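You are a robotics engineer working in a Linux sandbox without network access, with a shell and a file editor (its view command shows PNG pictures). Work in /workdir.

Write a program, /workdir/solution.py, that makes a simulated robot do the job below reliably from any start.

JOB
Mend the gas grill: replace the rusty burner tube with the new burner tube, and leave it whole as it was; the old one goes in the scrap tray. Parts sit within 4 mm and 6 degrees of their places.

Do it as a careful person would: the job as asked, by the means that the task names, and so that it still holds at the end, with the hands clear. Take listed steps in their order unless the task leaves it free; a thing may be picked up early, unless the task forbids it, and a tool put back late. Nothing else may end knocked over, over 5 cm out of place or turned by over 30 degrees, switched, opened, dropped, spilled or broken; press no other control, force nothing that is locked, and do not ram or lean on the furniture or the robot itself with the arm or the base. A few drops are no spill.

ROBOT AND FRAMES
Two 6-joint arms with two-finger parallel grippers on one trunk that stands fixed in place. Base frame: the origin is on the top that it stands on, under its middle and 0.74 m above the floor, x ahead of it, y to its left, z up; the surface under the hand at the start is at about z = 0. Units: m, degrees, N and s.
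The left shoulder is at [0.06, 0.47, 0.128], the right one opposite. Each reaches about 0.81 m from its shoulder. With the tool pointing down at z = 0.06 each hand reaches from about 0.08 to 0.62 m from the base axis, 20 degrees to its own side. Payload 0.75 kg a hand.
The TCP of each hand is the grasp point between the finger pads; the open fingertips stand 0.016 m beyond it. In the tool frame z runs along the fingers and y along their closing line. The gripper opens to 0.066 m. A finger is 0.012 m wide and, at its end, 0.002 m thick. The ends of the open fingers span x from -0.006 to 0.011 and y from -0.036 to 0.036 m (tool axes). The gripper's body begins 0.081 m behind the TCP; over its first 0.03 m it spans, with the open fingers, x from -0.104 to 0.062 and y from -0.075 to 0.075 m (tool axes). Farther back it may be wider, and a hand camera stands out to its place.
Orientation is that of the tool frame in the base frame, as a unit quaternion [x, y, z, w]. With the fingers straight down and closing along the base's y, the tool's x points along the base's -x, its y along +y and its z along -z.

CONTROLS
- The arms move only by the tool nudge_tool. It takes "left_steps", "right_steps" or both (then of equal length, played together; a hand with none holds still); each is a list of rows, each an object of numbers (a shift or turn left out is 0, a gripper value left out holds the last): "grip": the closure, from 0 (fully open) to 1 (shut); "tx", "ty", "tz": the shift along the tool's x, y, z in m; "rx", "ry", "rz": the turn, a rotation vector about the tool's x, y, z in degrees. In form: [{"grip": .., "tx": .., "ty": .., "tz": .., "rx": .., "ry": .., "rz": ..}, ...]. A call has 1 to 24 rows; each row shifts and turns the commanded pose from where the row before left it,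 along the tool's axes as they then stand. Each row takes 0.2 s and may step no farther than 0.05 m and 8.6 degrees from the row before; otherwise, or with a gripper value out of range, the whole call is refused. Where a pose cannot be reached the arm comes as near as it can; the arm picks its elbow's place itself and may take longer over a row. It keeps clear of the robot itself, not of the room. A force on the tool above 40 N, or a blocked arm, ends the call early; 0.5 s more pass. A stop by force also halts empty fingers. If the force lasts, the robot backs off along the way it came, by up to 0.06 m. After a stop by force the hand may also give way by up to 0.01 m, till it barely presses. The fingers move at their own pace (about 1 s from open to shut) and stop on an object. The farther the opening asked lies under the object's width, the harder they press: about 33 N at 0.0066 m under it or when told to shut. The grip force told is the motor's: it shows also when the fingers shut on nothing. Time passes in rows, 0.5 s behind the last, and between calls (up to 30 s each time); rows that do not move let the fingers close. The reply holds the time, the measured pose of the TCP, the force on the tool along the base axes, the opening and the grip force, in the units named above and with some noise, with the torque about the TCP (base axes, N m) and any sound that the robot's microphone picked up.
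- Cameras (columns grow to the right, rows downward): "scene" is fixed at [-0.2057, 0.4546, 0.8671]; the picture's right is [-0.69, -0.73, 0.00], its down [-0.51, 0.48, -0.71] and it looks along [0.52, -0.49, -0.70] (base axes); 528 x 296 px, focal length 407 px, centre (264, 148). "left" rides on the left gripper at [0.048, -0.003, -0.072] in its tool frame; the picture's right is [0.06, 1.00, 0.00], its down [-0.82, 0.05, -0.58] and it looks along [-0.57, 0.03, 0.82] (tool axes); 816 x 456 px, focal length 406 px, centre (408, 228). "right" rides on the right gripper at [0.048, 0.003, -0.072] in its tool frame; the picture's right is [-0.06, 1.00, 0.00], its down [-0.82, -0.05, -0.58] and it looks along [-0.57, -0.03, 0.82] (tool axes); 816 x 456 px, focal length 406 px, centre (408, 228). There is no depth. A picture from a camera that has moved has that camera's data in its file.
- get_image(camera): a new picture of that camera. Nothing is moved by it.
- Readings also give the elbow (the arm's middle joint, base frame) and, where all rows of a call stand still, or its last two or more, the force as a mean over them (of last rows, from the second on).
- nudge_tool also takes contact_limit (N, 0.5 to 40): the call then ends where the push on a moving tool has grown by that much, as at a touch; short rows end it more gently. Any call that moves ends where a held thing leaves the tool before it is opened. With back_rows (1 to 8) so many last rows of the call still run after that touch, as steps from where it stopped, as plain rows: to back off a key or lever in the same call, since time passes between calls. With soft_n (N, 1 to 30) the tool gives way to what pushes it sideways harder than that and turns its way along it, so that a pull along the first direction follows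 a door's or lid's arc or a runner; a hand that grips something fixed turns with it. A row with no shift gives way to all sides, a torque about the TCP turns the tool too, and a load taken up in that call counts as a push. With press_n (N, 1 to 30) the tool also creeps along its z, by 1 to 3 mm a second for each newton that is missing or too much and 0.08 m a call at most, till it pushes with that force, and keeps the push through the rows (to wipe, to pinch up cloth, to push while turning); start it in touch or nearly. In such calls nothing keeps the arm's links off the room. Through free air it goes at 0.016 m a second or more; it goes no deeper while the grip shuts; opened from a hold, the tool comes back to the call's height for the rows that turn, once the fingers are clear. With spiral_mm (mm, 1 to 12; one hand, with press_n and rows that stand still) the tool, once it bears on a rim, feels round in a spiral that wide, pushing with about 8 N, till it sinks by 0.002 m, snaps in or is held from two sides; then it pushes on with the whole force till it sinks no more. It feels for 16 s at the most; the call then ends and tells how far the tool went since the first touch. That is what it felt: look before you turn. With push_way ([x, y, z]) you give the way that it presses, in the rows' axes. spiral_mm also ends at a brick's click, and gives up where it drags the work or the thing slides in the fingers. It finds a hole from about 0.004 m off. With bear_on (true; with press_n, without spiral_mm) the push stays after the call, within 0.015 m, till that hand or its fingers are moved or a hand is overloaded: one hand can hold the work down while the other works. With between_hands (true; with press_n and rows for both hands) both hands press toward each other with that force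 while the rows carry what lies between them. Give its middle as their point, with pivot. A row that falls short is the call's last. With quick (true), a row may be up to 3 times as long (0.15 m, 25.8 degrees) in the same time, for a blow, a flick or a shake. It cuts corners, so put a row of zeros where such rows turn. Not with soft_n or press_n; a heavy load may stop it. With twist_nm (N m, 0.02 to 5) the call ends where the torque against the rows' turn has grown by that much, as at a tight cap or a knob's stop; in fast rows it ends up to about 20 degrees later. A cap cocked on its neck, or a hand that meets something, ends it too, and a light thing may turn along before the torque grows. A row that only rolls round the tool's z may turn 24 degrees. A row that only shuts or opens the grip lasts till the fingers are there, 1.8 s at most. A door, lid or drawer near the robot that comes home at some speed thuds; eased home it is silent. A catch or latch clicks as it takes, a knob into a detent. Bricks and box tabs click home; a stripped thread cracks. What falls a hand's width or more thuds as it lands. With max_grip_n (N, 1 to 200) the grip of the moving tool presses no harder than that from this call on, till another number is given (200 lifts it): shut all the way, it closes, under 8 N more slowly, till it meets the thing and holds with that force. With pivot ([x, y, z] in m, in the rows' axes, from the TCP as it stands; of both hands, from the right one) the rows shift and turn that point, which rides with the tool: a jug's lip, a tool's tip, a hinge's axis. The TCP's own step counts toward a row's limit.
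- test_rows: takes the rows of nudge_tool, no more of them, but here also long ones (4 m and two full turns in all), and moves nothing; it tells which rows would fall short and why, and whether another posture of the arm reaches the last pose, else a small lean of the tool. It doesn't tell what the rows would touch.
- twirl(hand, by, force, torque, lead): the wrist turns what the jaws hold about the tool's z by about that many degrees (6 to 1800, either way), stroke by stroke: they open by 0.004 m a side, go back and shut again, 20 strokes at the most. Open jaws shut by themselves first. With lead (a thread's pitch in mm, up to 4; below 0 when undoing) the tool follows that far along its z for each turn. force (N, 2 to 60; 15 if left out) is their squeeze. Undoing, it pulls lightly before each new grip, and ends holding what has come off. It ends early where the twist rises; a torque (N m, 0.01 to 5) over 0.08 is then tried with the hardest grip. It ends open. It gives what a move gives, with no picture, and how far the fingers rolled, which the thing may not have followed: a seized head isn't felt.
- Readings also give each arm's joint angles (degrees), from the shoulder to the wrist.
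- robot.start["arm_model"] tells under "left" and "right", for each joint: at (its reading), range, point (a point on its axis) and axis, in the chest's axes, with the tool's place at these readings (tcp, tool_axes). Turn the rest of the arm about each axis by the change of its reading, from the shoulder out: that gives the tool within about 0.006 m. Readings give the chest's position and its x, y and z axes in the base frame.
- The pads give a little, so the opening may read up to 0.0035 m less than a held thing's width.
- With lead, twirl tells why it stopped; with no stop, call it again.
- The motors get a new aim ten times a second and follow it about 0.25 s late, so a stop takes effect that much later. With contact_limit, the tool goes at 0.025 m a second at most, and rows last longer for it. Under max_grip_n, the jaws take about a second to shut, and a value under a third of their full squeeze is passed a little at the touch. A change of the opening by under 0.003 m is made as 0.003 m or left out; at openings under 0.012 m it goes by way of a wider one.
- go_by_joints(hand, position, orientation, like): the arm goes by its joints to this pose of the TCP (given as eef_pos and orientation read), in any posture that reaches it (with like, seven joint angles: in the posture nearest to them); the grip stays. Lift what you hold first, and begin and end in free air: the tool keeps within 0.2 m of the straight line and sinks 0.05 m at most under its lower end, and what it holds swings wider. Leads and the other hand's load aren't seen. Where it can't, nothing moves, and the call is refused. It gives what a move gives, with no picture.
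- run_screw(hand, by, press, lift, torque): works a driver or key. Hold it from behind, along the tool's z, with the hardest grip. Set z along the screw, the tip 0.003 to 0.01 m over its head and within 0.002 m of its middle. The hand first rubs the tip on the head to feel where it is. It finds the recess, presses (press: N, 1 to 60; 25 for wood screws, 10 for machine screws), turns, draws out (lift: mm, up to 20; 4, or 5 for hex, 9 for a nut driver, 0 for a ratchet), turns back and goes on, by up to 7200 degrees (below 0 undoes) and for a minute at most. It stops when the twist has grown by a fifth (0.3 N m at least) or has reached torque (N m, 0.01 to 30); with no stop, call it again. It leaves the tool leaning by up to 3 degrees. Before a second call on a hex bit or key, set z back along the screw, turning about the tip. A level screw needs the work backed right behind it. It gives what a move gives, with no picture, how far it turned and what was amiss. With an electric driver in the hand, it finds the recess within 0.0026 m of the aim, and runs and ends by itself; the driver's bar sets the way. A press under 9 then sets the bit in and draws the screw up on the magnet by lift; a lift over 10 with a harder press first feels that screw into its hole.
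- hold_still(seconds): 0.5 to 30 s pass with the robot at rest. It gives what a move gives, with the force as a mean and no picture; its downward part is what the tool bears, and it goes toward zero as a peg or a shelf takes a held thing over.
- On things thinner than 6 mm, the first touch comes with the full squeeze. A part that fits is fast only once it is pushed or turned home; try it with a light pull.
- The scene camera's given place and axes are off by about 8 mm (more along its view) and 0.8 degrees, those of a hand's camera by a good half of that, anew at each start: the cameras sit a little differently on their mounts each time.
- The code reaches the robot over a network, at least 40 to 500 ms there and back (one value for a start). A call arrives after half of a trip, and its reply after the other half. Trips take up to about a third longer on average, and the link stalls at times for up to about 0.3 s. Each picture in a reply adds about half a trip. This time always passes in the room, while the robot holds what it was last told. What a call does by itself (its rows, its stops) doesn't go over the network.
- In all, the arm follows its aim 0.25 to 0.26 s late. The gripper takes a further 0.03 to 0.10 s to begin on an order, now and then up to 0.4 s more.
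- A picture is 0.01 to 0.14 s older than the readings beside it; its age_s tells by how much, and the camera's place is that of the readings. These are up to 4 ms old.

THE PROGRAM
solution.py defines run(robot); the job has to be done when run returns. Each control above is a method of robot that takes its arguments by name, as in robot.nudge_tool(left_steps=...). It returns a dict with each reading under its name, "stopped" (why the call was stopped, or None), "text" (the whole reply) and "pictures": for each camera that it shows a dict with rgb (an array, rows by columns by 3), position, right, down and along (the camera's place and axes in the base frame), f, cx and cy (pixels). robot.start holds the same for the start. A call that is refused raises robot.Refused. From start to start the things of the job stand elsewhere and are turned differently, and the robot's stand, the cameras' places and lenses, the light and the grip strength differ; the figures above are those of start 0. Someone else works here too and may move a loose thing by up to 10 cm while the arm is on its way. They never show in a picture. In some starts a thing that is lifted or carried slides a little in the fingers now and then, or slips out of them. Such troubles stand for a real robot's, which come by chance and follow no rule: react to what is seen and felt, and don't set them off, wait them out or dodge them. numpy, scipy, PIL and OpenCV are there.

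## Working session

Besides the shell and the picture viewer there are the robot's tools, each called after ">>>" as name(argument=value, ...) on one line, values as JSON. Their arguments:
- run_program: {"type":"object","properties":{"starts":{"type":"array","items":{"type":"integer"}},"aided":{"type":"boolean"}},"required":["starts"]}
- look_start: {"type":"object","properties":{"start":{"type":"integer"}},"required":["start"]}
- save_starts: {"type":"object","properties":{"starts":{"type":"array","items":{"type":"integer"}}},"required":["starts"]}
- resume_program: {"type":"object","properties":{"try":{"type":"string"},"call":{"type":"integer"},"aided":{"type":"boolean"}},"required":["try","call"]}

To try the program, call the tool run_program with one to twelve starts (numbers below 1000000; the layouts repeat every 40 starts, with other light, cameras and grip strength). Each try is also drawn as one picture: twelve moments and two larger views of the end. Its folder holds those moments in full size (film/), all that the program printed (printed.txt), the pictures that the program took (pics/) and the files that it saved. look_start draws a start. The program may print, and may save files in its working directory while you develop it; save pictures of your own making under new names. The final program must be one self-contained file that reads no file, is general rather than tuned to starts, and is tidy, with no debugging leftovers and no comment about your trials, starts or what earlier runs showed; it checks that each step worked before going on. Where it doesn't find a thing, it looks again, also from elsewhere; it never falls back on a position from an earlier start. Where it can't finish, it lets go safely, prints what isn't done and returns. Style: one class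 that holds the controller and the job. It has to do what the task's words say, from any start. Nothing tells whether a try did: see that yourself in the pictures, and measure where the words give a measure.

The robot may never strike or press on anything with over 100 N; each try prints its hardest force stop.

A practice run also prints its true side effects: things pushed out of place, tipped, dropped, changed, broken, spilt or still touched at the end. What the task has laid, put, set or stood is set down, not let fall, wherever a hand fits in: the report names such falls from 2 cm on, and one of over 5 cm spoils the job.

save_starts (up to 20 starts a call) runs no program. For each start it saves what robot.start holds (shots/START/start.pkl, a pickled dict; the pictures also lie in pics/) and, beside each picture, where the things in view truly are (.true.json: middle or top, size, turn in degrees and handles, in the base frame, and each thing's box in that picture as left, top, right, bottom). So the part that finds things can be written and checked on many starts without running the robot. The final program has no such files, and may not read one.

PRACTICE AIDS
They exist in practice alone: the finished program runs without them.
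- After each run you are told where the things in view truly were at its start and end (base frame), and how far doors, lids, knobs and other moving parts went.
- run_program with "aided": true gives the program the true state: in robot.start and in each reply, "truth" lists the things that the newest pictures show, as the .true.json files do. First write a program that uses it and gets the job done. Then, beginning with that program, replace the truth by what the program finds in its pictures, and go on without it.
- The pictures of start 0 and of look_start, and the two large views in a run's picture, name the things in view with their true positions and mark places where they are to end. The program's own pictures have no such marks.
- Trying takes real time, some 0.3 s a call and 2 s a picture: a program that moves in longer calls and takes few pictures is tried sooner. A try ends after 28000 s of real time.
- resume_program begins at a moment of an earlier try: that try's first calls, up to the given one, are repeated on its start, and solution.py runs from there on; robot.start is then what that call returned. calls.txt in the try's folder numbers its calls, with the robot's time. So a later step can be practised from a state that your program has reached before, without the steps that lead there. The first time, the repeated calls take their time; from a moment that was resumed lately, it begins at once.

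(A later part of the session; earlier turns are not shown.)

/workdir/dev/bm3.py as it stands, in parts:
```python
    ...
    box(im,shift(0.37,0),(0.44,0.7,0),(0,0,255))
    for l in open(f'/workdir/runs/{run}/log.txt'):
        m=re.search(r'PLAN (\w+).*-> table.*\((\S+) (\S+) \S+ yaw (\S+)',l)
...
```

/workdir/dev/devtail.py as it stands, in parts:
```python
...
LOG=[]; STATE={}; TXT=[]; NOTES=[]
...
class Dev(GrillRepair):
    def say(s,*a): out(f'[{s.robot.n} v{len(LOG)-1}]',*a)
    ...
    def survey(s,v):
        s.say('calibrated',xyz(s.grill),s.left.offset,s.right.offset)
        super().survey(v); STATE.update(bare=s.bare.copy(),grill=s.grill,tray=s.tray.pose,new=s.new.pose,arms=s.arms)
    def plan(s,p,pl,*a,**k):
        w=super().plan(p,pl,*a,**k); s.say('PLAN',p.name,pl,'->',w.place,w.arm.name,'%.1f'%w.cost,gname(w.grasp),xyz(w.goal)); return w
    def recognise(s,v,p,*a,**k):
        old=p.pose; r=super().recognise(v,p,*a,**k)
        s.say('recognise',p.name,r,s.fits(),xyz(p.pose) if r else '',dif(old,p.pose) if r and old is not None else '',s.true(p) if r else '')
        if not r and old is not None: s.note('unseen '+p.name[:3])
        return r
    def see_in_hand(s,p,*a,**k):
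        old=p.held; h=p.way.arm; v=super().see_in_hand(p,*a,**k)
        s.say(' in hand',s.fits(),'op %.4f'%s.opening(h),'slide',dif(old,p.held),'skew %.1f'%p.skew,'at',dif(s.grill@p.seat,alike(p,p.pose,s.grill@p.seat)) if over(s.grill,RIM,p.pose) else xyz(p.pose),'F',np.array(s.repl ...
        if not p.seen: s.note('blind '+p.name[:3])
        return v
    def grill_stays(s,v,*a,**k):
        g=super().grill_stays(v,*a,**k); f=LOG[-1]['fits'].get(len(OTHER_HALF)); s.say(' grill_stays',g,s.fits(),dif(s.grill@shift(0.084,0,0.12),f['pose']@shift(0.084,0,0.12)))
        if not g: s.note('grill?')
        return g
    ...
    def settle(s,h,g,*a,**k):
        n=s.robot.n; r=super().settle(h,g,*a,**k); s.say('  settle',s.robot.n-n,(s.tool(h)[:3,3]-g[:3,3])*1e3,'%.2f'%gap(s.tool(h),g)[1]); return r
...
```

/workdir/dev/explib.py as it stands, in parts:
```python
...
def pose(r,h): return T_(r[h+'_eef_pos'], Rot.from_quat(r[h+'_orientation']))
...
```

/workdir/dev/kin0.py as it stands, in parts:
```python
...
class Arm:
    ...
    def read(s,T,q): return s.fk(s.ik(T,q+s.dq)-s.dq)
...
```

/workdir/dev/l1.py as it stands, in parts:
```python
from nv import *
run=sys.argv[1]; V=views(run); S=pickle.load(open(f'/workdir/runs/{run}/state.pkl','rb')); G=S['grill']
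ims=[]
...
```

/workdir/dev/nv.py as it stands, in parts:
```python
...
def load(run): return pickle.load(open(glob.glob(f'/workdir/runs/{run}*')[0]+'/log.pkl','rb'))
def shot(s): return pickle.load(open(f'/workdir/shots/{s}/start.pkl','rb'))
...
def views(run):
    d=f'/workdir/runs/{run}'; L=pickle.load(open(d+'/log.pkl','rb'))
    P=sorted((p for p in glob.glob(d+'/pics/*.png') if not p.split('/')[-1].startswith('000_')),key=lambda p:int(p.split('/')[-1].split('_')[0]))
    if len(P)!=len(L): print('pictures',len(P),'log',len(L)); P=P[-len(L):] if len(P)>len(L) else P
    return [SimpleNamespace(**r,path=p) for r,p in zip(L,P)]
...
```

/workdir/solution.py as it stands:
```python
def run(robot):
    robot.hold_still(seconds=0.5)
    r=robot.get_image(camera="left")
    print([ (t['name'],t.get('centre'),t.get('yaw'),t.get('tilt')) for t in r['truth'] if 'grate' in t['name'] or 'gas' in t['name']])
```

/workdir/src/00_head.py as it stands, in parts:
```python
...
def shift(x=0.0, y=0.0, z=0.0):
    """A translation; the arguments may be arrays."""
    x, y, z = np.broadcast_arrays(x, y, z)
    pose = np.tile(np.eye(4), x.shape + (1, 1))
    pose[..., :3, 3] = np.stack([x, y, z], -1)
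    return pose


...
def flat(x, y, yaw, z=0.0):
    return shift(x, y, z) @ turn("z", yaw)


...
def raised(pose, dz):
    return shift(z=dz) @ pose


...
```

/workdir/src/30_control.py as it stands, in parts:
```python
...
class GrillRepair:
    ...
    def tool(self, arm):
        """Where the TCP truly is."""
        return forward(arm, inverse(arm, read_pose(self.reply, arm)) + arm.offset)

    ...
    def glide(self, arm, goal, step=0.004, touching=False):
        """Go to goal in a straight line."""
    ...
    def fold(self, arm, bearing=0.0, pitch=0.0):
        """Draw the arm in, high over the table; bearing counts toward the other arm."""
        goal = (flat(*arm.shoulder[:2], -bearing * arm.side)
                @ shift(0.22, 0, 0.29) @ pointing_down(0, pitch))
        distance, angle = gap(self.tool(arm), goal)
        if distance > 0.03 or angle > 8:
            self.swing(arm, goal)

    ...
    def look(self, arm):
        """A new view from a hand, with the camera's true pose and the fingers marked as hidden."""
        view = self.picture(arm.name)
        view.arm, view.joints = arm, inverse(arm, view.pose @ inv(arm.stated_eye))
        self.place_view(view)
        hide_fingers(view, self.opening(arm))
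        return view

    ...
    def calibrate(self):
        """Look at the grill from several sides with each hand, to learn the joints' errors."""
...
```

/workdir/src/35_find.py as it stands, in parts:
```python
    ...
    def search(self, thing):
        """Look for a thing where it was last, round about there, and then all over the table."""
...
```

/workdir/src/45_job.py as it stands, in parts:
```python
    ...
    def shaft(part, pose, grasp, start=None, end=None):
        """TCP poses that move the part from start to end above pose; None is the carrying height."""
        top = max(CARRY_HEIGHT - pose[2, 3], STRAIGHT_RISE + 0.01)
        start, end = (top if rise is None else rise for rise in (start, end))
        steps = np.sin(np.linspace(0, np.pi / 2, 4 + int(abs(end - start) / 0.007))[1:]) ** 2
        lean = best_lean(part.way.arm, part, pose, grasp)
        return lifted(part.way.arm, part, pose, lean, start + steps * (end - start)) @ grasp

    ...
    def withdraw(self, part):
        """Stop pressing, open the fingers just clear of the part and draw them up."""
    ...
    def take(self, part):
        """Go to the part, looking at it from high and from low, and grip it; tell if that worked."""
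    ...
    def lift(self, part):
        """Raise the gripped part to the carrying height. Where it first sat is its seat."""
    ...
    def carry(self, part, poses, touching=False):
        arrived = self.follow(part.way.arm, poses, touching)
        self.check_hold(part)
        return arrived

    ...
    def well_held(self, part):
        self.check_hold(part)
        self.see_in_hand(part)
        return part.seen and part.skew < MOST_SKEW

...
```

View /workdir/dev/a.png

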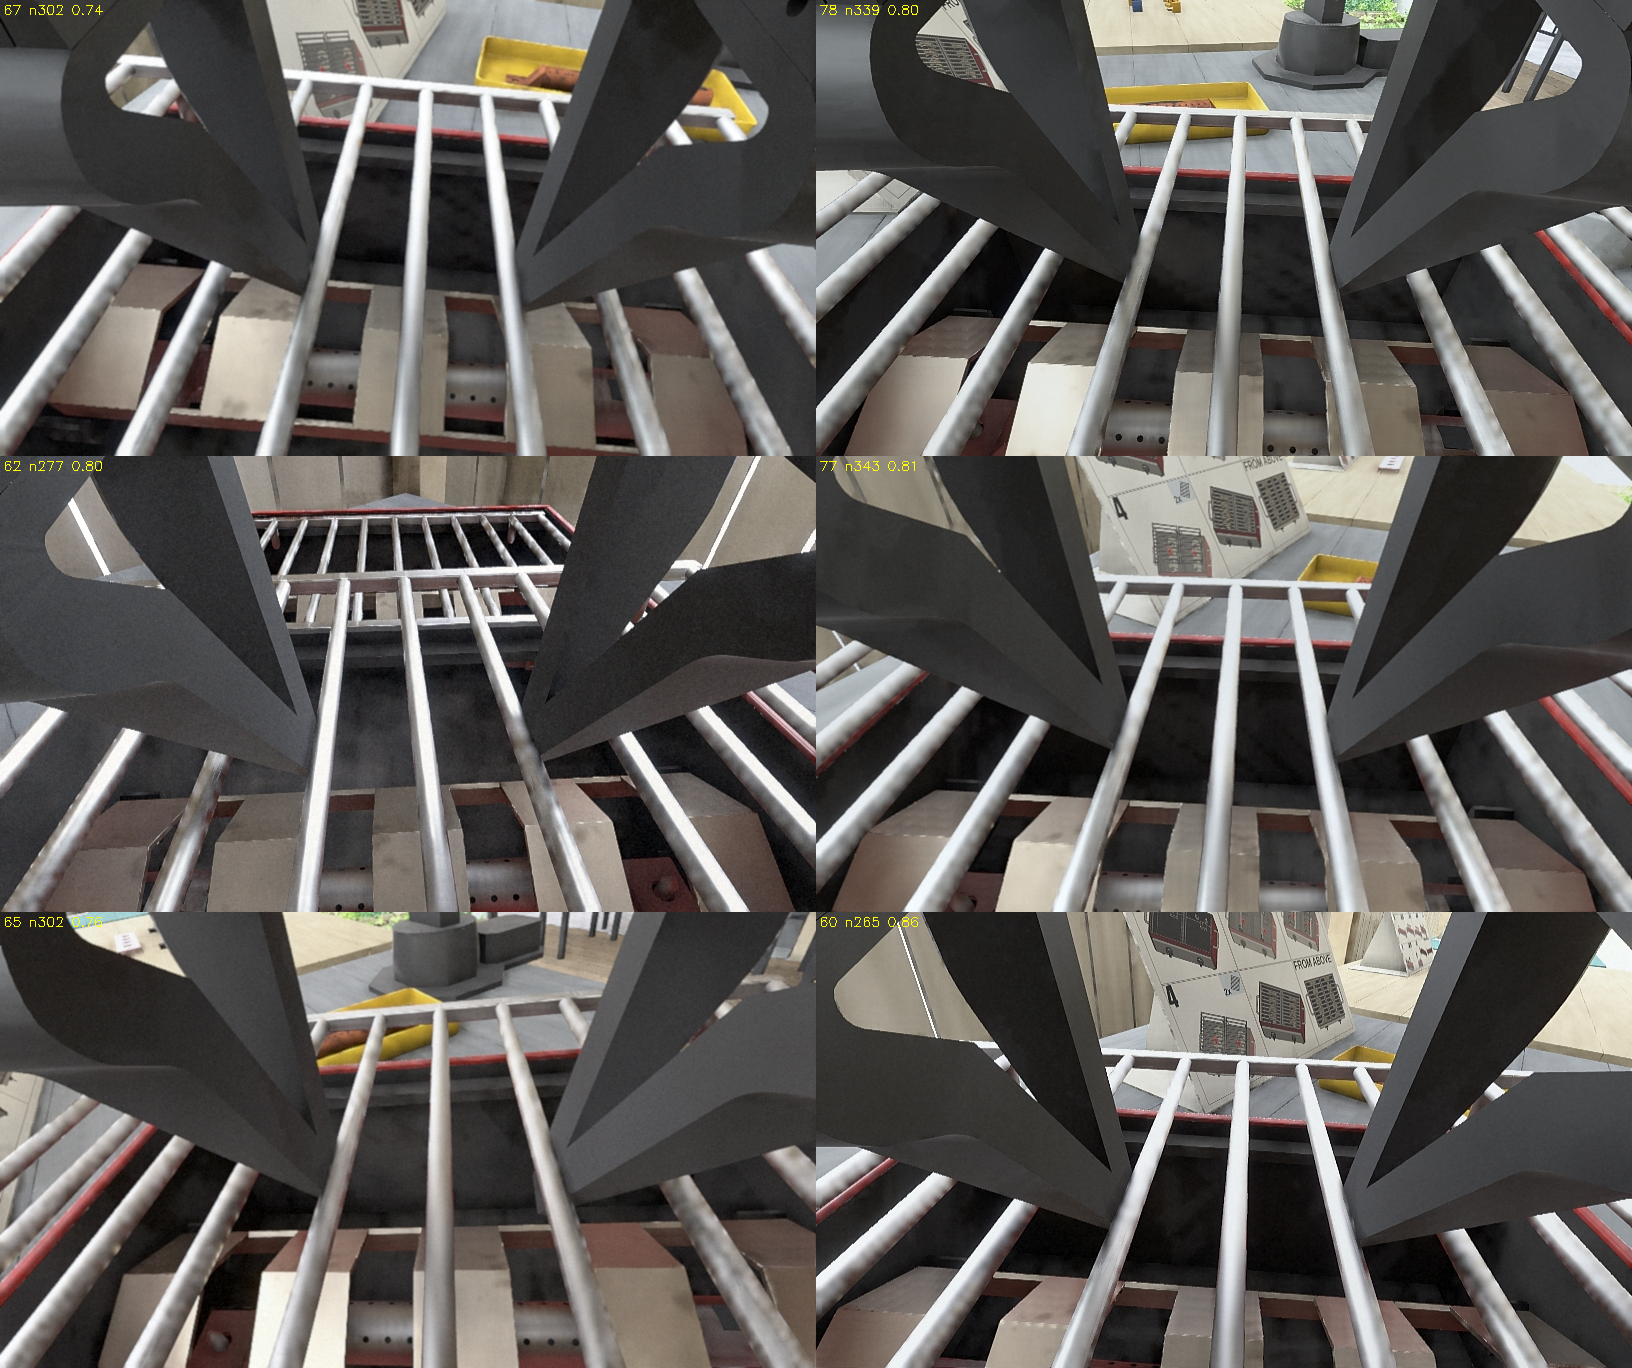

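```bash
cd /workdir && cat > dev/x3.py <<'E'

class Dev(Dev):
    def mend(s):
        for arm in s.arms: s.fold(arm)
        s.survey(s.calibrate())
        g=s.grate; g.way=s.plan(g,SEAT); arm=g.way.arm
        assert s.take(g); s.lift(g); goal=s.grill@g.seat; STATE.update(goal=goal,trials=[])
        s.carry(g, s.shaft(g, goal, g.aloft, None, STRAIGHT_RISE))
        for ex,ey,ez in [(0,0,0),(3.7,0,0),(-3.7,0,0),(0,3.7,0),(0,-3.7,0),(3.5,3.5,0),(-3.5,-3.5,0),(0,0,1.8),(0,0,0)]:
            s.say('=== TRIAL',ex,ey,ez)
            s.well_held(g); i0=len(LOG)-1
            aim=goal@flat(ex/1e3,ey/1e3,ez)
            s.settle(arm, aim@shift(z=g.entry)@g.grasp, 0.0007, 0.002)
            s.glide(arm, aim@shift(z=-0.003)@g.grasp, 0.002, touching=True)
            held=g.grasp
            v=s.see_in_hand(g); s.grill_stays(v); i1=len(LOG)-1
            if (ex,ey,ez)!=(0,0,0):
                aim=goal@flat(-0.2*ex/1e3,-0.2*ey/1e3,0)
                s.carry(g,[goal@flat(k*ex/1e3,k*ey/1e3,max(k,0)*ez,-0.003)@held for k in np.linspace(1,-0.2,6)],True)
                v=s.see_in_hand(g); s.grill_stays(v)
            STATE['trials'].append(((ex,ey,ez),i0,i1,len(LOG)-1))
            s.glide(arm, raised(s.tool(arm), STRAIGHT_RISE))
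        s.well_held(g)
        s.settle(arm, goal@shift(z=g.entry)@g.grasp, 0.0007, 0.002)
        s.glide(arm, goal@shift(z=-0.003)@g.grasp, 0.002, touching=True)
        s.see_in_hand(g); s.withdraw(g); s.recognise(s.look(arm), g, g.pose[:3,3], 0.12)
E
cat src/*.py dev/devtail.py dev/x3.py > solution.py && python -c "import solution" && echo ok
```

```text
ok
```

>>> run_program(starts=[111,106,115,94], aided=true)

```text
start 111: the program ran to its end; ended at 350 s after 190 calls; force stops 0; side effects: none; picture: runs/025_start111/film.png
truly, at the start (base frame, m): gas grill middle [0.361, 0.198, 0.064], turned -81.0 degrees; burner tube middle [0.37, 0.284, 0.058], turned -81.0 degrees; heat shield middle [0.366, 0.283, 0.088], turned -81.0 degrees; grill grate middle [0.366, 0.283, 0.116], turned -81.0 degrees; burner tube middle [0.3, -0.111, 0.013], turned -101.0 degrees; heat shield middle [0.391, 0.117, 0.088], turned -81.0 degrees; grill grate middle [0.391, 0.117, 0.116], turned -81.0 degrees; rusty burner tube middle [0.395, 0.118, 0.058], turned -81.0 degrees; scrap tray middle [0.25, -0.285, 0.014], turned -90.0 degrees; leaflet middle [0.565, -0.278, 0.133], turned -94.0 degrees
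truly, at the end (base frame, m): gas grill middle [0.361, 0.198, 0.064], turned -81.0 degrees; burner tube middle [0.37, 0.284, 0.058], turned -81.0 degrees; heat shield middle [0.366, 0.283, 0.088], turned -81.0 degrees; grill grate middle [0.366, 0.283, 0.116], turned -81.0 degrees; burner tube middle [0.3, -0.111, 0.013], turned -101.0 degrees; heat shield middle [0.391, 0.117, 0.088], turned -81.0 degrees; grill grate middle [0.394, 0.117, 0.121], turned -82.0 degrees; rusty burner tube middle [0.395, 0.118, 0.058], turned -81.0 degrees; scrap tray top [0.25, -0.285, 0.004], turned -90.0 degrees; scrap tray middle [0.25, -0.285, 0.014], turned -90.0 degrees; leaflet middle [0.565, -0.278, 0.133], turned -94.0 degrees
DONE calls 190 views 49 t 349.5 real 292 cpu 23 | 83:grill?, 104:grill?, 115:grill?, 118:grill?, 140:grill?, 143:grill?, 160:grill?, 163:grill?

start 106: the program ran to its end; ended at 299 s after 187 calls; force stops 0; side effects: none; picture: runs/025_start106/film.png
truly, at the start (base frame, m): gas grill middle [0.347, 0.231, 0.064], turned -104.0 degrees; burner tube middle [0.389, 0.307, 0.058], turned -104.0 degrees; heat shield middle [0.385, 0.308, 0.088], turned -104.0 degrees; grill grate middle [0.385, 0.308, 0.116], turned -104.0 degrees; burner tube middle [0.376, -0.075, 0.013], turned 101.0 degrees; heat shield middle [0.344, 0.145, 0.088], turned -104.0 degrees; grill grate middle [0.344, 0.145, 0.116], turned -104.0 degrees; rusty burner tube middle [0.348, 0.144, 0.058], turned -104.0 degrees; scrap tray top [0.35, -0.285, 0.004], turned -90.0 degrees; scrap tray middle [0.35, -0.285, 0.014], turned -90.0 degrees; leaflet middle [0.639, -0.346, 0.133], turned -100.0 degrees
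truly, at the end (base frame, m): gas grill middle [0.347, 0.231, 0.064], turned -104.0 degrees; burner tube middle [0.389, 0.307, 0.058], turned -104.0 degrees; heat shield middle [0.385, 0.308, 0.088], turned -104.0 degrees; grill grate middle [0.385, 0.308, 0.116], turned -104.0 degrees; burner tube middle [0.376, -0.075, 0.013], turned 101.0 degrees; heat shield middle [0.344, 0.145, 0.088], turned -104.0 degrees; grill grate middle [0.342, 0.144, 0.116], turned -104.0 degrees; rusty burner tube middle [0.348, 0.144, 0.058], turned -104.0 degrees; scrap tray top [0.35, -0.285, 0.004], turned -90.0 degrees; scrap tray middle [0.35, -0.285, 0.014], turned -90.0 degrees; leaflet middle [0.639, -0.346, 0.133], turned -100.0 degrees
DONE calls 187 views 49 t 298.9 real 264 cpu 23 | 83:grill?, 92:grill?, 95:grill?, 103:grill?, 106:grill?, 114:grill?, 117:grill?, 136:grill?, 139:grill?, 146:grill?, 149:grill?

start 115: the program ran to its end; ended at 326 s after 208 calls; force stops 0; side effects: none; picture: runs/025_start115/film.png
truly, at the start (base frame, m): gas grill middle [0.299, 0.097, 0.064], turned -132.0 degrees; burner tube middle [0.371, 0.145, 0.058], turned -132.0 degrees; heat shield middle [0.368, 0.148, 0.088], turned -132.0 degrees; grill grate middle [0.368, 0.148, 0.116], turned -132.0 degrees; burner tube middle [0.299, -0.298, 0.013], turned -89.0 degrees; heat shield middle [0.257, 0.023, 0.088], turned -132.0 degrees; grill grate middle [0.257, 0.023, 0.116], turned -132.0 degrees; rusty burner tube middle [0.26, 0.02, 0.058], turned -132.0 degrees; scrap tray top [0.35, -0.485, 0.004], turned -90.0 degrees; scrap tray middle [0.35, -0.485, 0.014], turned -90.0 degrees
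truly, at the end (base frame, m): gas grill middle [0.299, 0.097, 0.064], turned -132.0 degrees; burner tube middle [0.371, 0.145, 0.058], turned -132.0 degrees; heat shield middle [0.369, 0.148, 0.088], turned -132.0 degrees; grill grate middle [0.368, 0.148, 0.116], turned -132.0 degrees; burner tube middle [0.299, -0.298, 0.013], turned -89.0 degrees; heat shield middle [0.257, 0.023, 0.088], turned -132.0 degrees; grill grate middle [0.257, 0.022, 0.116], turned -132.0 degrees; scrap tray top [0.35, -0.485, 0.004], turned -90.0 degrees; scrap tray middle [0.35, -0.485, 0.014], turned -90.0 degrees; leaflet middle [0.674, -0.472, 0.133], turned -99.0 degrees
DONE calls 208 views 51 t 325.6 real 282 cpu 19 |

start 94: the program ran to its end; ended at 371 s after 190 calls; force stops 0; side effects: none; picture: runs/025_start94/film.png
truly, at the start (base frame, m): gas grill middle [0.376, 0.225, 0.064], turned -70.0 degrees; burner tube middle [0.368, 0.311, 0.058], turned -70.0 degrees; heat shield middle [0.364, 0.31, 0.088], turned -70.0 degrees; grill grate middle [0.364, 0.31, 0.116], turned -70.0 degrees; burner tube middle [0.172, -0.091, 0.013], turned 95.0 degrees; heat shield middle [0.421, 0.152, 0.088], turned -70.0 degrees; grill grate middle [0.421, 0.152, 0.116], turned -70.0 degrees; rusty burner tube middle [0.425, 0.154, 0.058], turned -70.0 degrees; scrap tray top [0.35, -0.285, 0.004], turned -90.0 degrees; scrap tray middle [0.35, -0.285, 0.014], turned -90.0 degrees; leaflet middle [0.661, -0.334, 0.133], turned -98.0 degrees
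truly, at the end (base frame, m): gas grill middle [0.376, 0.225, 0.064], turned -70.0 degrees; burner tube middle [0.368, 0.311, 0.058], turned -70.0 degrees; heat shield middle [0.364, 0.31, 0.088], turned -70.0 degrees; grill grate middle [0.364, 0.31, 0.116], turned -70.0 degrees; burner tube middle [0.172, -0.091, 0.013], turned 95.0 degrees; heat shield middle [0.421, 0.152, 0.088], turned -70.0 degrees; grill grate middle [0.418, 0.152, 0.121], turned -70.0 degrees; rusty burner tube middle [0.425, 0.154, 0.058], turned -70.0 degrees; scrap tray top [0.35, -0.285, 0.004], turned -90.0 degrees; scrap tray middle [0.35, -0.285, 0.014], turned -90.0 degrees
DONE calls 190 views 49 t 370.8 real 333 cpu 36 | 82:grill?, 90:grill?, 93:grill?, 100:grill?, 103:grill?, 125:grill?, 128:grill?, 136:grill?, 139:grill?, 147:grill?, 150:grill?, 157:grill?, 172:grill?
```

```bash
cd /workdir/dev && cat > x3a.py <<'E'
from nv import *
np.set_printoptions(precision=1,suppress=True,linewidth=220)
import re
for run in sys.argv[1:]:
    V=views(run); S=pickle.load(open(f'/workdir/runs/{run}/state.pkl','rb')); goal=S['goal']; G=S['grill']
    txt=open(f'/workdir/runs/{run}/log.txt').read().split('\n')
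    print('=====',run,[l for l in txt if 'PLAN' in l][0])
    tr0=[t for t in shot(int(run.split('start')[1]))['truth']] if False else None
    def gr(v):
        ts=[t for t in v.truth if t['name']=='grill grate' and 'centre' in t]
        return min(ts,key=lambda t:norm(np.array(t['centre'][:2])-goal[:2,3]))
    first=gr([v for v in V if v.cam!='scene' and any(t['name']=='grill grate' and norm(np.array(t['centre'][:2])-goal[:2,3])<0.02 for t in v.truth if 'centre' in t)][0])
    for err,i0,i1,i2 in S['trials']:
        print(err)
        for i in sorted({i1,i2}):
            v=V[i]; t=gr(v); d=G[:3,:3].T@(np.array(t['centre'])-first['centre'])*1e3
            line=[l for l in txt if re.match(r'\[\d+ v%d\]  in hand'%i,l)][0]
            tm=txt[txt.index(line)-1]
            print('   true',d,'tilt',t.get('tilt'),'dyaw',t['yaw']-first['yaw'],'| est',re.search(r'at (\[.*?\])',line).group(1),'slide',re.search(r'slide (\[.*?\])',line).group(1),'|',re.sub(' +',' ',tm.split('axes)')[-1]))
E
python x3a.py 025_start111 025_start106 025_start115 025_start94 | sed 's/  */ /g'
```

```text
===== 025_start111 [57 v16] PLAN grate seat -> seat left 0.3 (-0 p8 r0 y0) (0.391 0.114 0.107 yaw -82 tilt 0.0)
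(0, 0, 0)
 true [-0.6 3.1 5. ] tilt 2 dyaw -1.0 | est [-0. 2.2 4.9 1.5 1.3 -0.3] slide [-0.4 0.6 0.3 1.4 1.9 -0.1] | [1. 0.7 7.9] [ 0.3 -0.7 -0.1] F [-3.1 -0.6 6.7]
(3.7, 0, 0)
 true [1.4 2.8 0. ] tilt 0 dyaw 0.0 | est [2. 1.1 0.3 0.1 0.3 0.2] slide [-0.1 -0.2 0.1 -0.2 0.6 0.1] | [-0.8 0.2 3.2] [-0.2 -0.4 0.3] F [-3. 1.1 5.9]
 true [-0.9 1.1 0. ] tilt 0 dyaw 0.0 | est [-0.4 -0.3 0.1 0.1 0.2 0.7] slide [-0. -0. 0.1 -0.2 -0.1 0. ] | [ 1.5 -1.1 3.5] [ 0.1 -0.4 0.7] F [ 3.8 3.3 -2.2]
(-3.7, 0, 0)
 true [-3.7 2.5 8. ] tilt 3 dyaw 0.0 | est [-3.6 1.9 8.2 2. 3.1 0.2] slide [-0.8 0.6 0.8 1.8 4.3 -0. ] | [ 1.3 0.3 10.9] [ 0.3 -1.3 0.3] F [-1.5 1.3 11.4]
 true [-1.4 4.2 5. ] tilt 2 dyaw -1.0 | est [-1.1 2.9 4.3 2.2 2.5 -0.3] slide [ 0.2 0.1 -0.1 0.4 -1.2 -0.1] | [-0.4 1.2 6.9] [ 0.1 -0.8 0. ] F [-4.1 -3.5 -0.1]
(0, 3.7, 0)
 true [-0.2 6.1 5. ] tilt 2 dyaw -1.0 | est [ 0.8 5.1 4.6 2.3 0.6 -0.4] slide [-0.2 0.1 0.6 0. 0.9 -0.3] | [ 1.5 -0.1 7.3] [ 0. -0.8 -0. ] F [-1.6 0.3 6.6]
 true [-1.4 4.2 5. ] tilt 2 dyaw 0.0 | est [-0.8 3.4 4.5 2.3 0.6 0.5] slide [-0. -0. 0.1 -0.2 0.2 0.1] | [0. 2.6 7.3] [ 0.2 -1.1 0.8] F [2.7 4.3 1.3]
(0, -3.7, 0)
 true [-0.3 -2. 0. ] tilt 0 dyaw 0.0 | est [ 0. -2.8 0.6 0.2 0.3 0.1] slide [ 0.2 -0.6 0.9 -2.1 -1.2 -0.1] | [0.7 0.1 3.1] [ 0.1 -0.1 0.3] F [-0.9 1.1 -0.4]
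 true [0.3 2. 0. ] tilt 0 dyaw -1.0 | est [ 1.2 0.3 0.3 0.2 0.5 -0.1] slide [-0. -0.1 0.3 0. 0.2 0. ] | [ 2.2 -1.1 2.7] [ 0.1 -0.1 0.3] F [-2.7 -2.2 -4. ]
(3.5, 3.5, 0)
 true [1.8 5.8 5. ] tilt 2 dyaw 0.0 | est [2.7 4.9 4.6 2.5 0.7 0. ] slide [-0. 0.9 1.3 2.5 0.1 0.1] | [-0.2 -0.3 6.6] [-0.2 -0.2 0.1] F [-6.2 -2.3 10.4]
 true [-1.7 2.3 5. ] tilt 2 dyaw 0.0 | est [-0.5 1.2 4.6 2.3 0.8 0.2] slide [-0.1 -0.1 0.3 -0.6 0.6 -0.2] | [1.1 0.1 6.4] [ 0.2 -0.7 0.4] F [ 2.1 3.1 -1.6]
(-3.5, -3.5, 0)
 true [-4.2 -1.4 4. ] tilt 3 dyaw 0.0 | est [-2.9 -2.6 4.1 -0.1 3.3 0.1] slide [-0.3 -0.5 1.1 -2.3 2.5 -0.5] | [1.9 0.2 6.3] [-0.1 -0.7 0.6] F [-1.2 0.4 4.5]
 true [0.1 1. 0. ] tilt 0 dyaw -1.0 | est [ 0.8 0.2 -0.4 -0. 2.5 -0.6] slide [ 0.1 -0.1 -0.9 -0.1 -0.9 0. ] | [ 1.5 -1.3 2.6] [ 0.1 -0.5 -0.2] F [-3.1 -2.8 -4.4]
(0, 0, 1.8)
 true [-0.9 1.1 5. ] tilt 2 dyaw 1.0 | est [0.7 0.5 4.5 2.1 0.6 0.9] slide [ 0.1 0.7 1.4 2.1 -1.6 -0.2] | [ 1.6 -1.2 6.6] [ 0.3 -0.6 -0.6] F [-3.6 -1.8 6.5]
 true [1.4 2.8 5. ] tilt 2 dyaw 0.0 | est [2. 1.6 4.3 2.4 0.9 0.3] slide [-0. 0.2 0.3 0.5 0.2 0. ] | [ 3.2 -0.3 6.4] [-0. -0.6 0.6] F [-3.1 -3.4 0.8]
(0, 0, 0)
 true [-0.9 1.1 1. ] tilt 0 dyaw -1.0 | est [-0.3 0.3 0.4 0.6 0.4 0.1] slide [ 0.1 -0.3 0.4 -1.4 -0.8 -0.1] | [ 0.7 -0.6 3.6] [-0.3 -0.4 0.2] F [0.3 1.2 0. ]
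===== 025_start106 [56 v16] PLAN grate seat -> seat left 0.1 (-0 p0 r0 y0) (0.352 0.145 0.107 yaw -105 tilt 0.0)
(0, 0, 0)
 true [ 2.2 -0.5 2. ] tilt 1 dyaw 0.0 | est [ 1.8 0.5 1.9 -0.7 -0. -0. ] slide [-0.1 -0.3 -0.3 -1.1 0.2 -0.1] | [0.3 1.6 4.7] [ 0.6 -0.2 0.2] F [-0.1 -1.7 1.9]
(3.7, 0, 0)
 true [ 5.6 -1.7 7. ] tilt 5 dyaw -1.0 | est [ 5.3 -0. 6.6 0.1 -1.7 -0. ] slide [ 0.2 -0.2 -0.1 -0.4 -0.9 0.2] | [-0.5 1. 9.2] [ 0.7 -0.7 -0.2] F [-2.1 -2.1 13.6]
 true [ 4.6 -1.9 7. ] tilt 5 dyaw 0.0 | est [ 4.4 -0.3 5.9 0.4 -2. 0.1] slide [-0. -0. -0.2 -0.1 -0. 0.1] | [3.2 0.7 8.9] [ 1.1 -1. -0. ] F [3.3 4.3 3.3]
(-3.7, 0, 0)
 true [-0.7 -1.2 5. ] tilt 2 dyaw -1.0 | est [-0.9 -0.3 4.5 -2. -0.2 -0.5] slide [-0.1 -0.7 0.3 -2.7 0.1 -0.3] | [1.3 1.4 6.9] [ 0.8 -0.3 -0.1] F [-2.3 -1.6 10.5]
 true [ 1.2 -0.7 2. ] tilt 1 dyaw 0.0 | est [ 0.8 0.6 1.4 -0.7 -0.1 -0. ] slide [-0.1 0.4 0.7 1.5 0. 0.1] | [-1.9 2. 3.4] [ 0.6 -0.3 0.3] F [-2.9 -3.4 -2.2]
(0, 3.7, 0)
 true [3.6 2. 5. ] tilt 3 dyaw 0.0 | est [ 2.8 3.4 3.6 0.2 -0.8 0.3] slide [ 0.1 -0. -0.8 -0.1 -0.4 0.1] | [1. 0.5 7.2] [ 0.4 -0.4 0.2] F [-2.4 -1.5 11.6]
 true [ 2.2 -0.5 5. ] tilt 3 dyaw 0.0 | est [ 1.7 1.1 3.6 0.2 -0.9 0.3] slide [-0.1 -0. -0. -0.2 0.2 0.1] | [-0.1 2.9 7.2] [ 0.8 -0.7 0.2] F [1.9 5. 0.2]
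(0, -3.7, 0)
 true [ 4.2 -4.1 9. ] tilt 4 dyaw 0.0 | est [ 4. -3.5 9.2 -2.2 -3.2 0.3] slide [ 0.6 -1.2 2.4 -3.2 -2.2 -0.4] | [1.7 2.2 9.3] [ 1.1 -0.9 0.7] F [-1.2 -2.3 8.4]
 true [ 3.7 -2.2 9. ] tilt 4 dyaw 0.0 | est [ 4.5 -1.2 9. -2.2 -3.2 0.2] slide [ 0. -0.4 1.2 0.3 -0.4 0. ] | [2. 0.3 8. ] [ 0.7 -0.6 0.7] F [-3.6 -5.3 5.8]
(3.5, 3.5, 0)
 true [5.6 2.5 7. ] tilt 5 dyaw 0.0 | est [ 6.1 3.9 5.3 0.5 -2.1 0.9] slide [ 0.2 0. -0.2 -0.2 -0.8 0.5] | [0.6 1.5 8.3] [ 0.8 -0.2 0.3] F [-2.4 -3.6 11.7]
 true [ 2.2 -0.5 5. ] tilt 3 dyaw -1.0 | est [ 2.2 1.3 3.4 0.1 -0.9 0.3] slide [-0.4 -0.2 0.2 -0.6 1.5 -0.1] | [1.1 3.1 6.1] [ 1. -0.5 -0. ] F [ 2.8 4.7 -0.3]
(-3.5, -3.5, 0)
 true [ 0. -4.1 5. ] tilt 2 dyaw -1.0 | est [ 0.4 -3. 4.3 -2. -0.2 -0.7] slide [-0.2 -0.8 1.2 -1.8 0.6 -0.5] | [2.3 2.4 5.9] [ 0.6 -0.6 -0.1] F [ 0.1 -0.9 10.7]
 true [ 2.2 -0.5 3. ] tilt 2 dyaw 0.0 | est [ 2. 0.4 3.2 -1.6 -0.1 0. ] slide [ 0. 0.1 0.5 0.4 -0.3 0.2] | [-0.7 1.5 4.4] [ 0.6 -0.1 0.4] F [-5.3 -6.1 -0.1]
(0, 0, 1.8)
 true [0. 0. 3.] tilt 1 dyaw 1.0 | est [-0. 1.2 2.3 -1.2 -0.1 0.8] slide [-0.1 0. 0.4 0.3 0. -0.3] | [-1.7 2.3 4.9] [ 0.9 -0.1 -0.7] F [-2.2 0.4 1.7]
 true [ 1.2 -0.7 2. ] tilt 1 dyaw 0.0 | est [ 1.1 0.3 1.5 -0.9 -0.2 0.2] slide [-0.1 0.2 0.3 0.6 0.2 0.1] | [-0.7 1.6 3.7] [ 0.5 -0.3 0.5] F [ 1.7 4.2 -1.5]
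(0, 0, 0)
 true [ 1.5 -1.7 0. ] tilt 0 dyaw 0.0 | est [ 1.3 -0.1 -0.1 0.1 -0.1 0.2] slide [ 0. 0.6 1.7 1.4 -0.2 0.4] | [-0. 0.5 0.7] [ 0.2 0.1 -0.2] F [2. 2.1 0.5]
===== 025_start115 [63 v18] PLAN grate seat -> seat right 0.7 (+180 p16 r0 y0) (0.256 0.022 0.107 yaw -132 tilt 0.0)
(0, 0, 0)
 true [-0.7 0.7 0. ] tilt 0 dyaw 0.0 | est [-0.8 0.2 0.2 -0. -0.1 -0.3] slide [ 0.1 0. 0. 0. -0.5 -0.2] | [-1.1 0.4 3.2] [-0. 0.4 -0.2] F [1.8 0.5 3.9]
(3.7, 0, 0)
 true [ 2.8 -0.2 1. ] tilt 1 dyaw 0.0 | est [ 2.2 -0.6 1.7 -0.4 -1.2 0.1] slide [ 0.5 -0. -0. -0.2 -2. 0.1] | [-1.9 -0.4 5.1] [-0.2 0.9 -0. ] F [-1.4 -0.3 -1.2]
 true [-0.7 0.7 0. ] tilt 0 dyaw 0.0 | est [-1. -0.1 0.2 -0.2 -0.1 0.2] slide [-0.4 0.1 -0. 0.4 1.5 -0.1] | [-0.5 0.3 3.5] [-0.3 0.4 0.1] F [ 5.5 1.5 -3. ]
(-3.7, 0, 0)
 true [-2.8 0.2 4. ] tilt 3 dyaw 0.0 | est [-3.5 -0.2 3. -0. 0.6 -0.1] slide [ 0. 0. -0. 0.2 0.1 0. ] | [0.2 0.1 5.9] [-0.2 0.6 -0.2] F [ 3. -0.4 8.8]
 true [ 1.4 -0.1 1. ] tilt 0 dyaw 0.0 | est [ 0.4 -0.3 0.7 0.1 0.3 -0.1] slide [-0. -0. 0.4 0. 0. 0.2] | [-0.2 0.1 3.2] [-0.1 0.2 -0.3] F [-5. -1.4 -3.1]
(0, 3.7, 0)
 true [-1.2 4.3 5. ] tilt 2 dyaw 0.0 | est [-1.5 3.8 4.7 2.3 -0.3 0.1] slide [ 0.3 0.8 -0.8 2.4 -1.1 -0. ] | [-1.8 -0.4 8.5] [-0.1 0.8 0. ] F [ 4.7 2.1 11.4]
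 true [-1.9 3.6 5. ] tilt 2 dyaw 0.0 | est [-2.3 3.7 4.5 2.3 -0.3 0.1] slide [-0.1 -0.1 0. -0.2 0.2 0.2] | [-2.2 3.8 8.4] [ 0.1 0.5 -0.1] F [10. 5.1 2.9]
(0, -3.7, 0)
 true [-0.3 -5.6 5. ] tilt 2 dyaw 0.0 | est [-1.1 -6.6 4.7 -2.3 -0.4 -0.2] slide [ 0.4 -0.4 0.4 -1.5 -1.3 0.1] | [-1.4 -2. 7.4] [-0.6 1. -0.4] F [0.7 0.1 9.3]
 true [ 0.4 -5. 5. ] tilt 2 dyaw 0.0 | est [-0.2 -5.3 4.7 -2.3 -0.3 0.2] slide [ 0. -0. 0. -0. -0.1 -0. ] | [-0.2 -5.2 7.4] [-0.8 1.1 0.1] F [-4.7 -4.8 0.8]
(3.5, 3.5, 0)
 true [0.2 2.8 5. ] tilt 2 dyaw 0.0 | est [-0.1 3.5 4.9 2. -0.2 -0. ] slide [ 0.3 0.7 -0.7 2.2 -1.1 -0.1] | [-3.5 -0.2 8.5] [-0.1 1.2 -0. ] F [ 1.5 -0.3 10.2]
 true [-1.3 1.5 2. ] tilt 1 dyaw 0.0 | est [-1.9 1.4 1.4 1. -1.9 -0.3] slide [ 0.3 -0.3 -0. -1. -1. 0.1] | [-1.8 1.9 5.5] [-0.1 0.5 -0.5] F [7.4 2.8 0.5]
(-3.5, -3.5, 0)
 true [-3.8 -4.8 8. ] tilt 1 dyaw 0.0 | est [-4.1 -5.2 7.4 -0.6 -1.8 -0.1] slide [ 0.1 -0.2 0.1 -0.2 -0.3 0.1] | [-0.8 -1.2 10.4] [-0.3 0.8 -0.4] F [4.2 0.9 8.9]
 true [ 0.7 -0.7 4. ] tilt 2 dyaw 0.0 | est [ 0.8 -1.5 4.5 -1.1 -1.6 -0.1] slide [-0.1 -0.1 0.6 -0.3 0.2 0.1] | [-0.6 -1.8 7.1] [-0.7 0.8 -0.5] F [-3.6 -2.4 -3.3]
(0, 0, 1.8)
 true [-0.8 -2.1 5. ] tilt 3 dyaw 2.0 | est [-1.5 -2.2 4.3 -0.6 0.6 1.2] slide [-0.6 -0. -0.4 -0.2 2.2 -0.5] | [-1.6 -1.9 7.7] [-0.3 0.7 -0.2] F [3.1 0.1 9.9]
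 true [-0.8 -2.1 5. ] tilt 3 dyaw 2.0 | est [-2.2 -2.4 4. -0.3 1.1 1.1] slide [-0. 0. -0.1 -0. 0.3 0.1] | [-1.9 -2.1 7.8] [-0.1 0.9 1.4] F [3.6 2.4 1.8]
(0, 0, 0)
 true [ 0.7 -0.7 0. ] tilt 0 dyaw 0.0 | est [ 0.1 -1. 0.1 0.1 -0.2 0.2] slide [ 0.1 0.1 0.4 0.4 -0.5 -0.2] | [-0. -0.8 2.8] [-0.2 0.4 0.3] F [1.9 0.5 4.9]
===== 025_start94 [56 v16] PLAN grate seat -> seat left 0.1 (-0 p8 r0 y0) (0.418 0.156 0.107 yaw -69 tilt 0.0)
(0, 0, 0)
 true [ 2.1 -2.9 5. ] tilt 2 dyaw 0.0 | est [ 2.5 -2.1 4.8 -2.5 0.4 -0.1] slide [-0.3 -0.7 2.6 -2.9 1. 0.2] | [ 1.7 -0.1 4.4] [ 0.6 -0.5 -0.2] F [0.3 0.3 3.3]
(3.7, 0, 0)
 true [ 3.4 -2.4 9. ] tilt 2 dyaw 0.0 | est [ 5.8 -1.3 8.7 -1.1 -1. -0. ] slide [-0. -0.5 4.7 -1.5 0. -0.4] | [1. 0.3 6.5] [ 0.5 -1. 0.4] F [-3. -1.2 4.5]
 true [ 0.6 -1.3 6. ] tilt 3 dyaw -1.0 | est [ 3. -0.9 6.4 -0.8 -2.7 -1.1] slide [ 0.2 0.1 1.2 0.4 -1.9 -0.5] | [2.3 0.3 2.9] [ 0.4 -0.6 -0.1] F [ 7.1 1.9 -1.5]
(-3.7, 0, 0)
 true [-1.4 -3.7 5. ] tilt 2 dyaw 0.0 | est [ 0. -3.2 3.8 -2.1 0.2 -0.1] slide [-0.2 -0.7 0.3 -2.4 1.1 0.2] | [ 2.5 -1.3 6.1] [ 0.3 -0.8 -0.3] F [-0.9 -1. 4.3]
 true [ 0.6 -1.3 5. ] tilt 2 dyaw 0.0 | est [ 2.5 -1.3 4.5 -2.3 0.6 -0.1] slide [-0.1 -0.3 1.1 -0.3 0.1 -0.1] | [0.7 0.8 5.4] [ 0.4 -0.6 -0.1] F [-4.3 -1.5 -0.4]
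(0, 3.7, 0)
 true [-0.2 2.2 1. ] tilt 1 dyaw 0.0 | est [ 1.2 3. 0.7 -0.6 0.4 0.1] slide [-0.1 0.4 0.6 1.4 0.7 0. ] | [0.4 0.2 2.9] [ 0.1 -0.3 0.2] F [-0.7 -1.6 0.7]
 true [ 0.6 -1.3 0. ] tilt 0 dyaw 0.0 | est [ 2.9 -0.3 0. -0.1 0.5 0.2] slide [-0.1 0.1 0.4 0.4 0.1 0. ] | [2. 1.6 1.5] [ 0.2 -0.3 0.2] F [ 4.5 2.3 -3.4]
(0, -3.7, 0)
 true [-0.9 -5. 5. ] tilt 2 dyaw -1.0 | est [ 1.7 -4.7 4.2 -2.3 0.5 -0.3] slide [-0.2 -0.9 2. -2.4 1. -0.1] | [0.8 1.3 4.9] [ 0.3 -0.5 -0.3] F [-2.2 -1.2 4.8]
 true [-0.1 -3.2 5. ] tilt 2 dyaw -1.0 | est [ 2.2 -2.5 4.3 -2.3 0.6 -0.6] slide [-0. -0. 0.6 0.1 0.1 0.1] | [ 1.4 -0.9 4.3] [ 0.1 -0.5 -0.6] F [-3.1 -1.9 -1.8]
(3.5, 3.5, 0)
 true [3.3 3. 9. ] tilt 0 dyaw 0.0 | est [ 7.1 3.8 8.6 -0.1 0.8 0.1] slide [-0.1 0. 3.7 1.8 2. 0.2] | [2.4 1.7 7.5] [ 0.5 -1.1 0.1] F [0.2 0.3 6.1]
 true [-1.6 -1.5 4. ] tilt 1 dyaw 0.0 | est [ 1.4 -0.9 3.4 -1.2 -0.2 0.2] slide [-0.1 -0.2 0.2 -0.8 -1.5 -0.3] | [1.1 1. 1.8] [ 0.1 -0.7 0.5] F [ 8.2 4.6 -4.2]
(-3.5, -3.5, 0)
 true [-4. -4.9 8. ] tilt 3 dyaw -1.0 | est [ 0.1 -4.1 7.3 -2.1 3.1 -0.2] slide [ 0.2 -0.7 2.2 -1.2 4.2 0.2] | [2.2 1.4 7.5] [ 0.6 -1.1 -0.3] F [0.4 0.1 6.8]
 true [-0.4 -0.9 5. ] tilt 2 dyaw -1.0 | est [ 2.2 -1.1 4.2 -2.3 0.6 -0.3] slide [-0.4 -0. 0.9 0.3 -3.2 -0.3] | [0.7 0.2 3.8] [ 0.1 -0.3 -0.2] F [-3.9 -1.9 -2.3]
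(0, 0, 1.8)
 true [-1.3 -0.6 5. ] tilt 3 dyaw 1.0 | est [ 2.4 -0.3 4.5 -0.7 2.1 1.4] slide [ 0.2 0.1 2.1 1.3 3. -0.1] | [1.2 0.8 4.9] [ 0.5 -0.9 -0.2] F [-1.6 0.4 7.1]
 true [-1.3 -0.6 5. ] tilt 3 dyaw 1.0 | est [ 2.2 0.1 3.9 -0.4 3.2 1. ] slide [ 0.1 0.1 -0.2 0.6 0.7 0.4] | [0.8 0.9 4.7] [ 0. -0.4 1. ] F [-2.7 -0.3 -0.4]
(0, 0, 0)
 true [-1.1 -2.8 5. ] tilt 2 dyaw -1.0 | est [ 3.3 -2.9 4.3 -2.2 0.6 -0.4] slide [ 0.1 -0.3 -0.7 -1.5 1.6 -0. ] | [ 2.2 -1.2 7.3] [ 0.1 -1. -0.3] F [4. 0.5 4.6]
```

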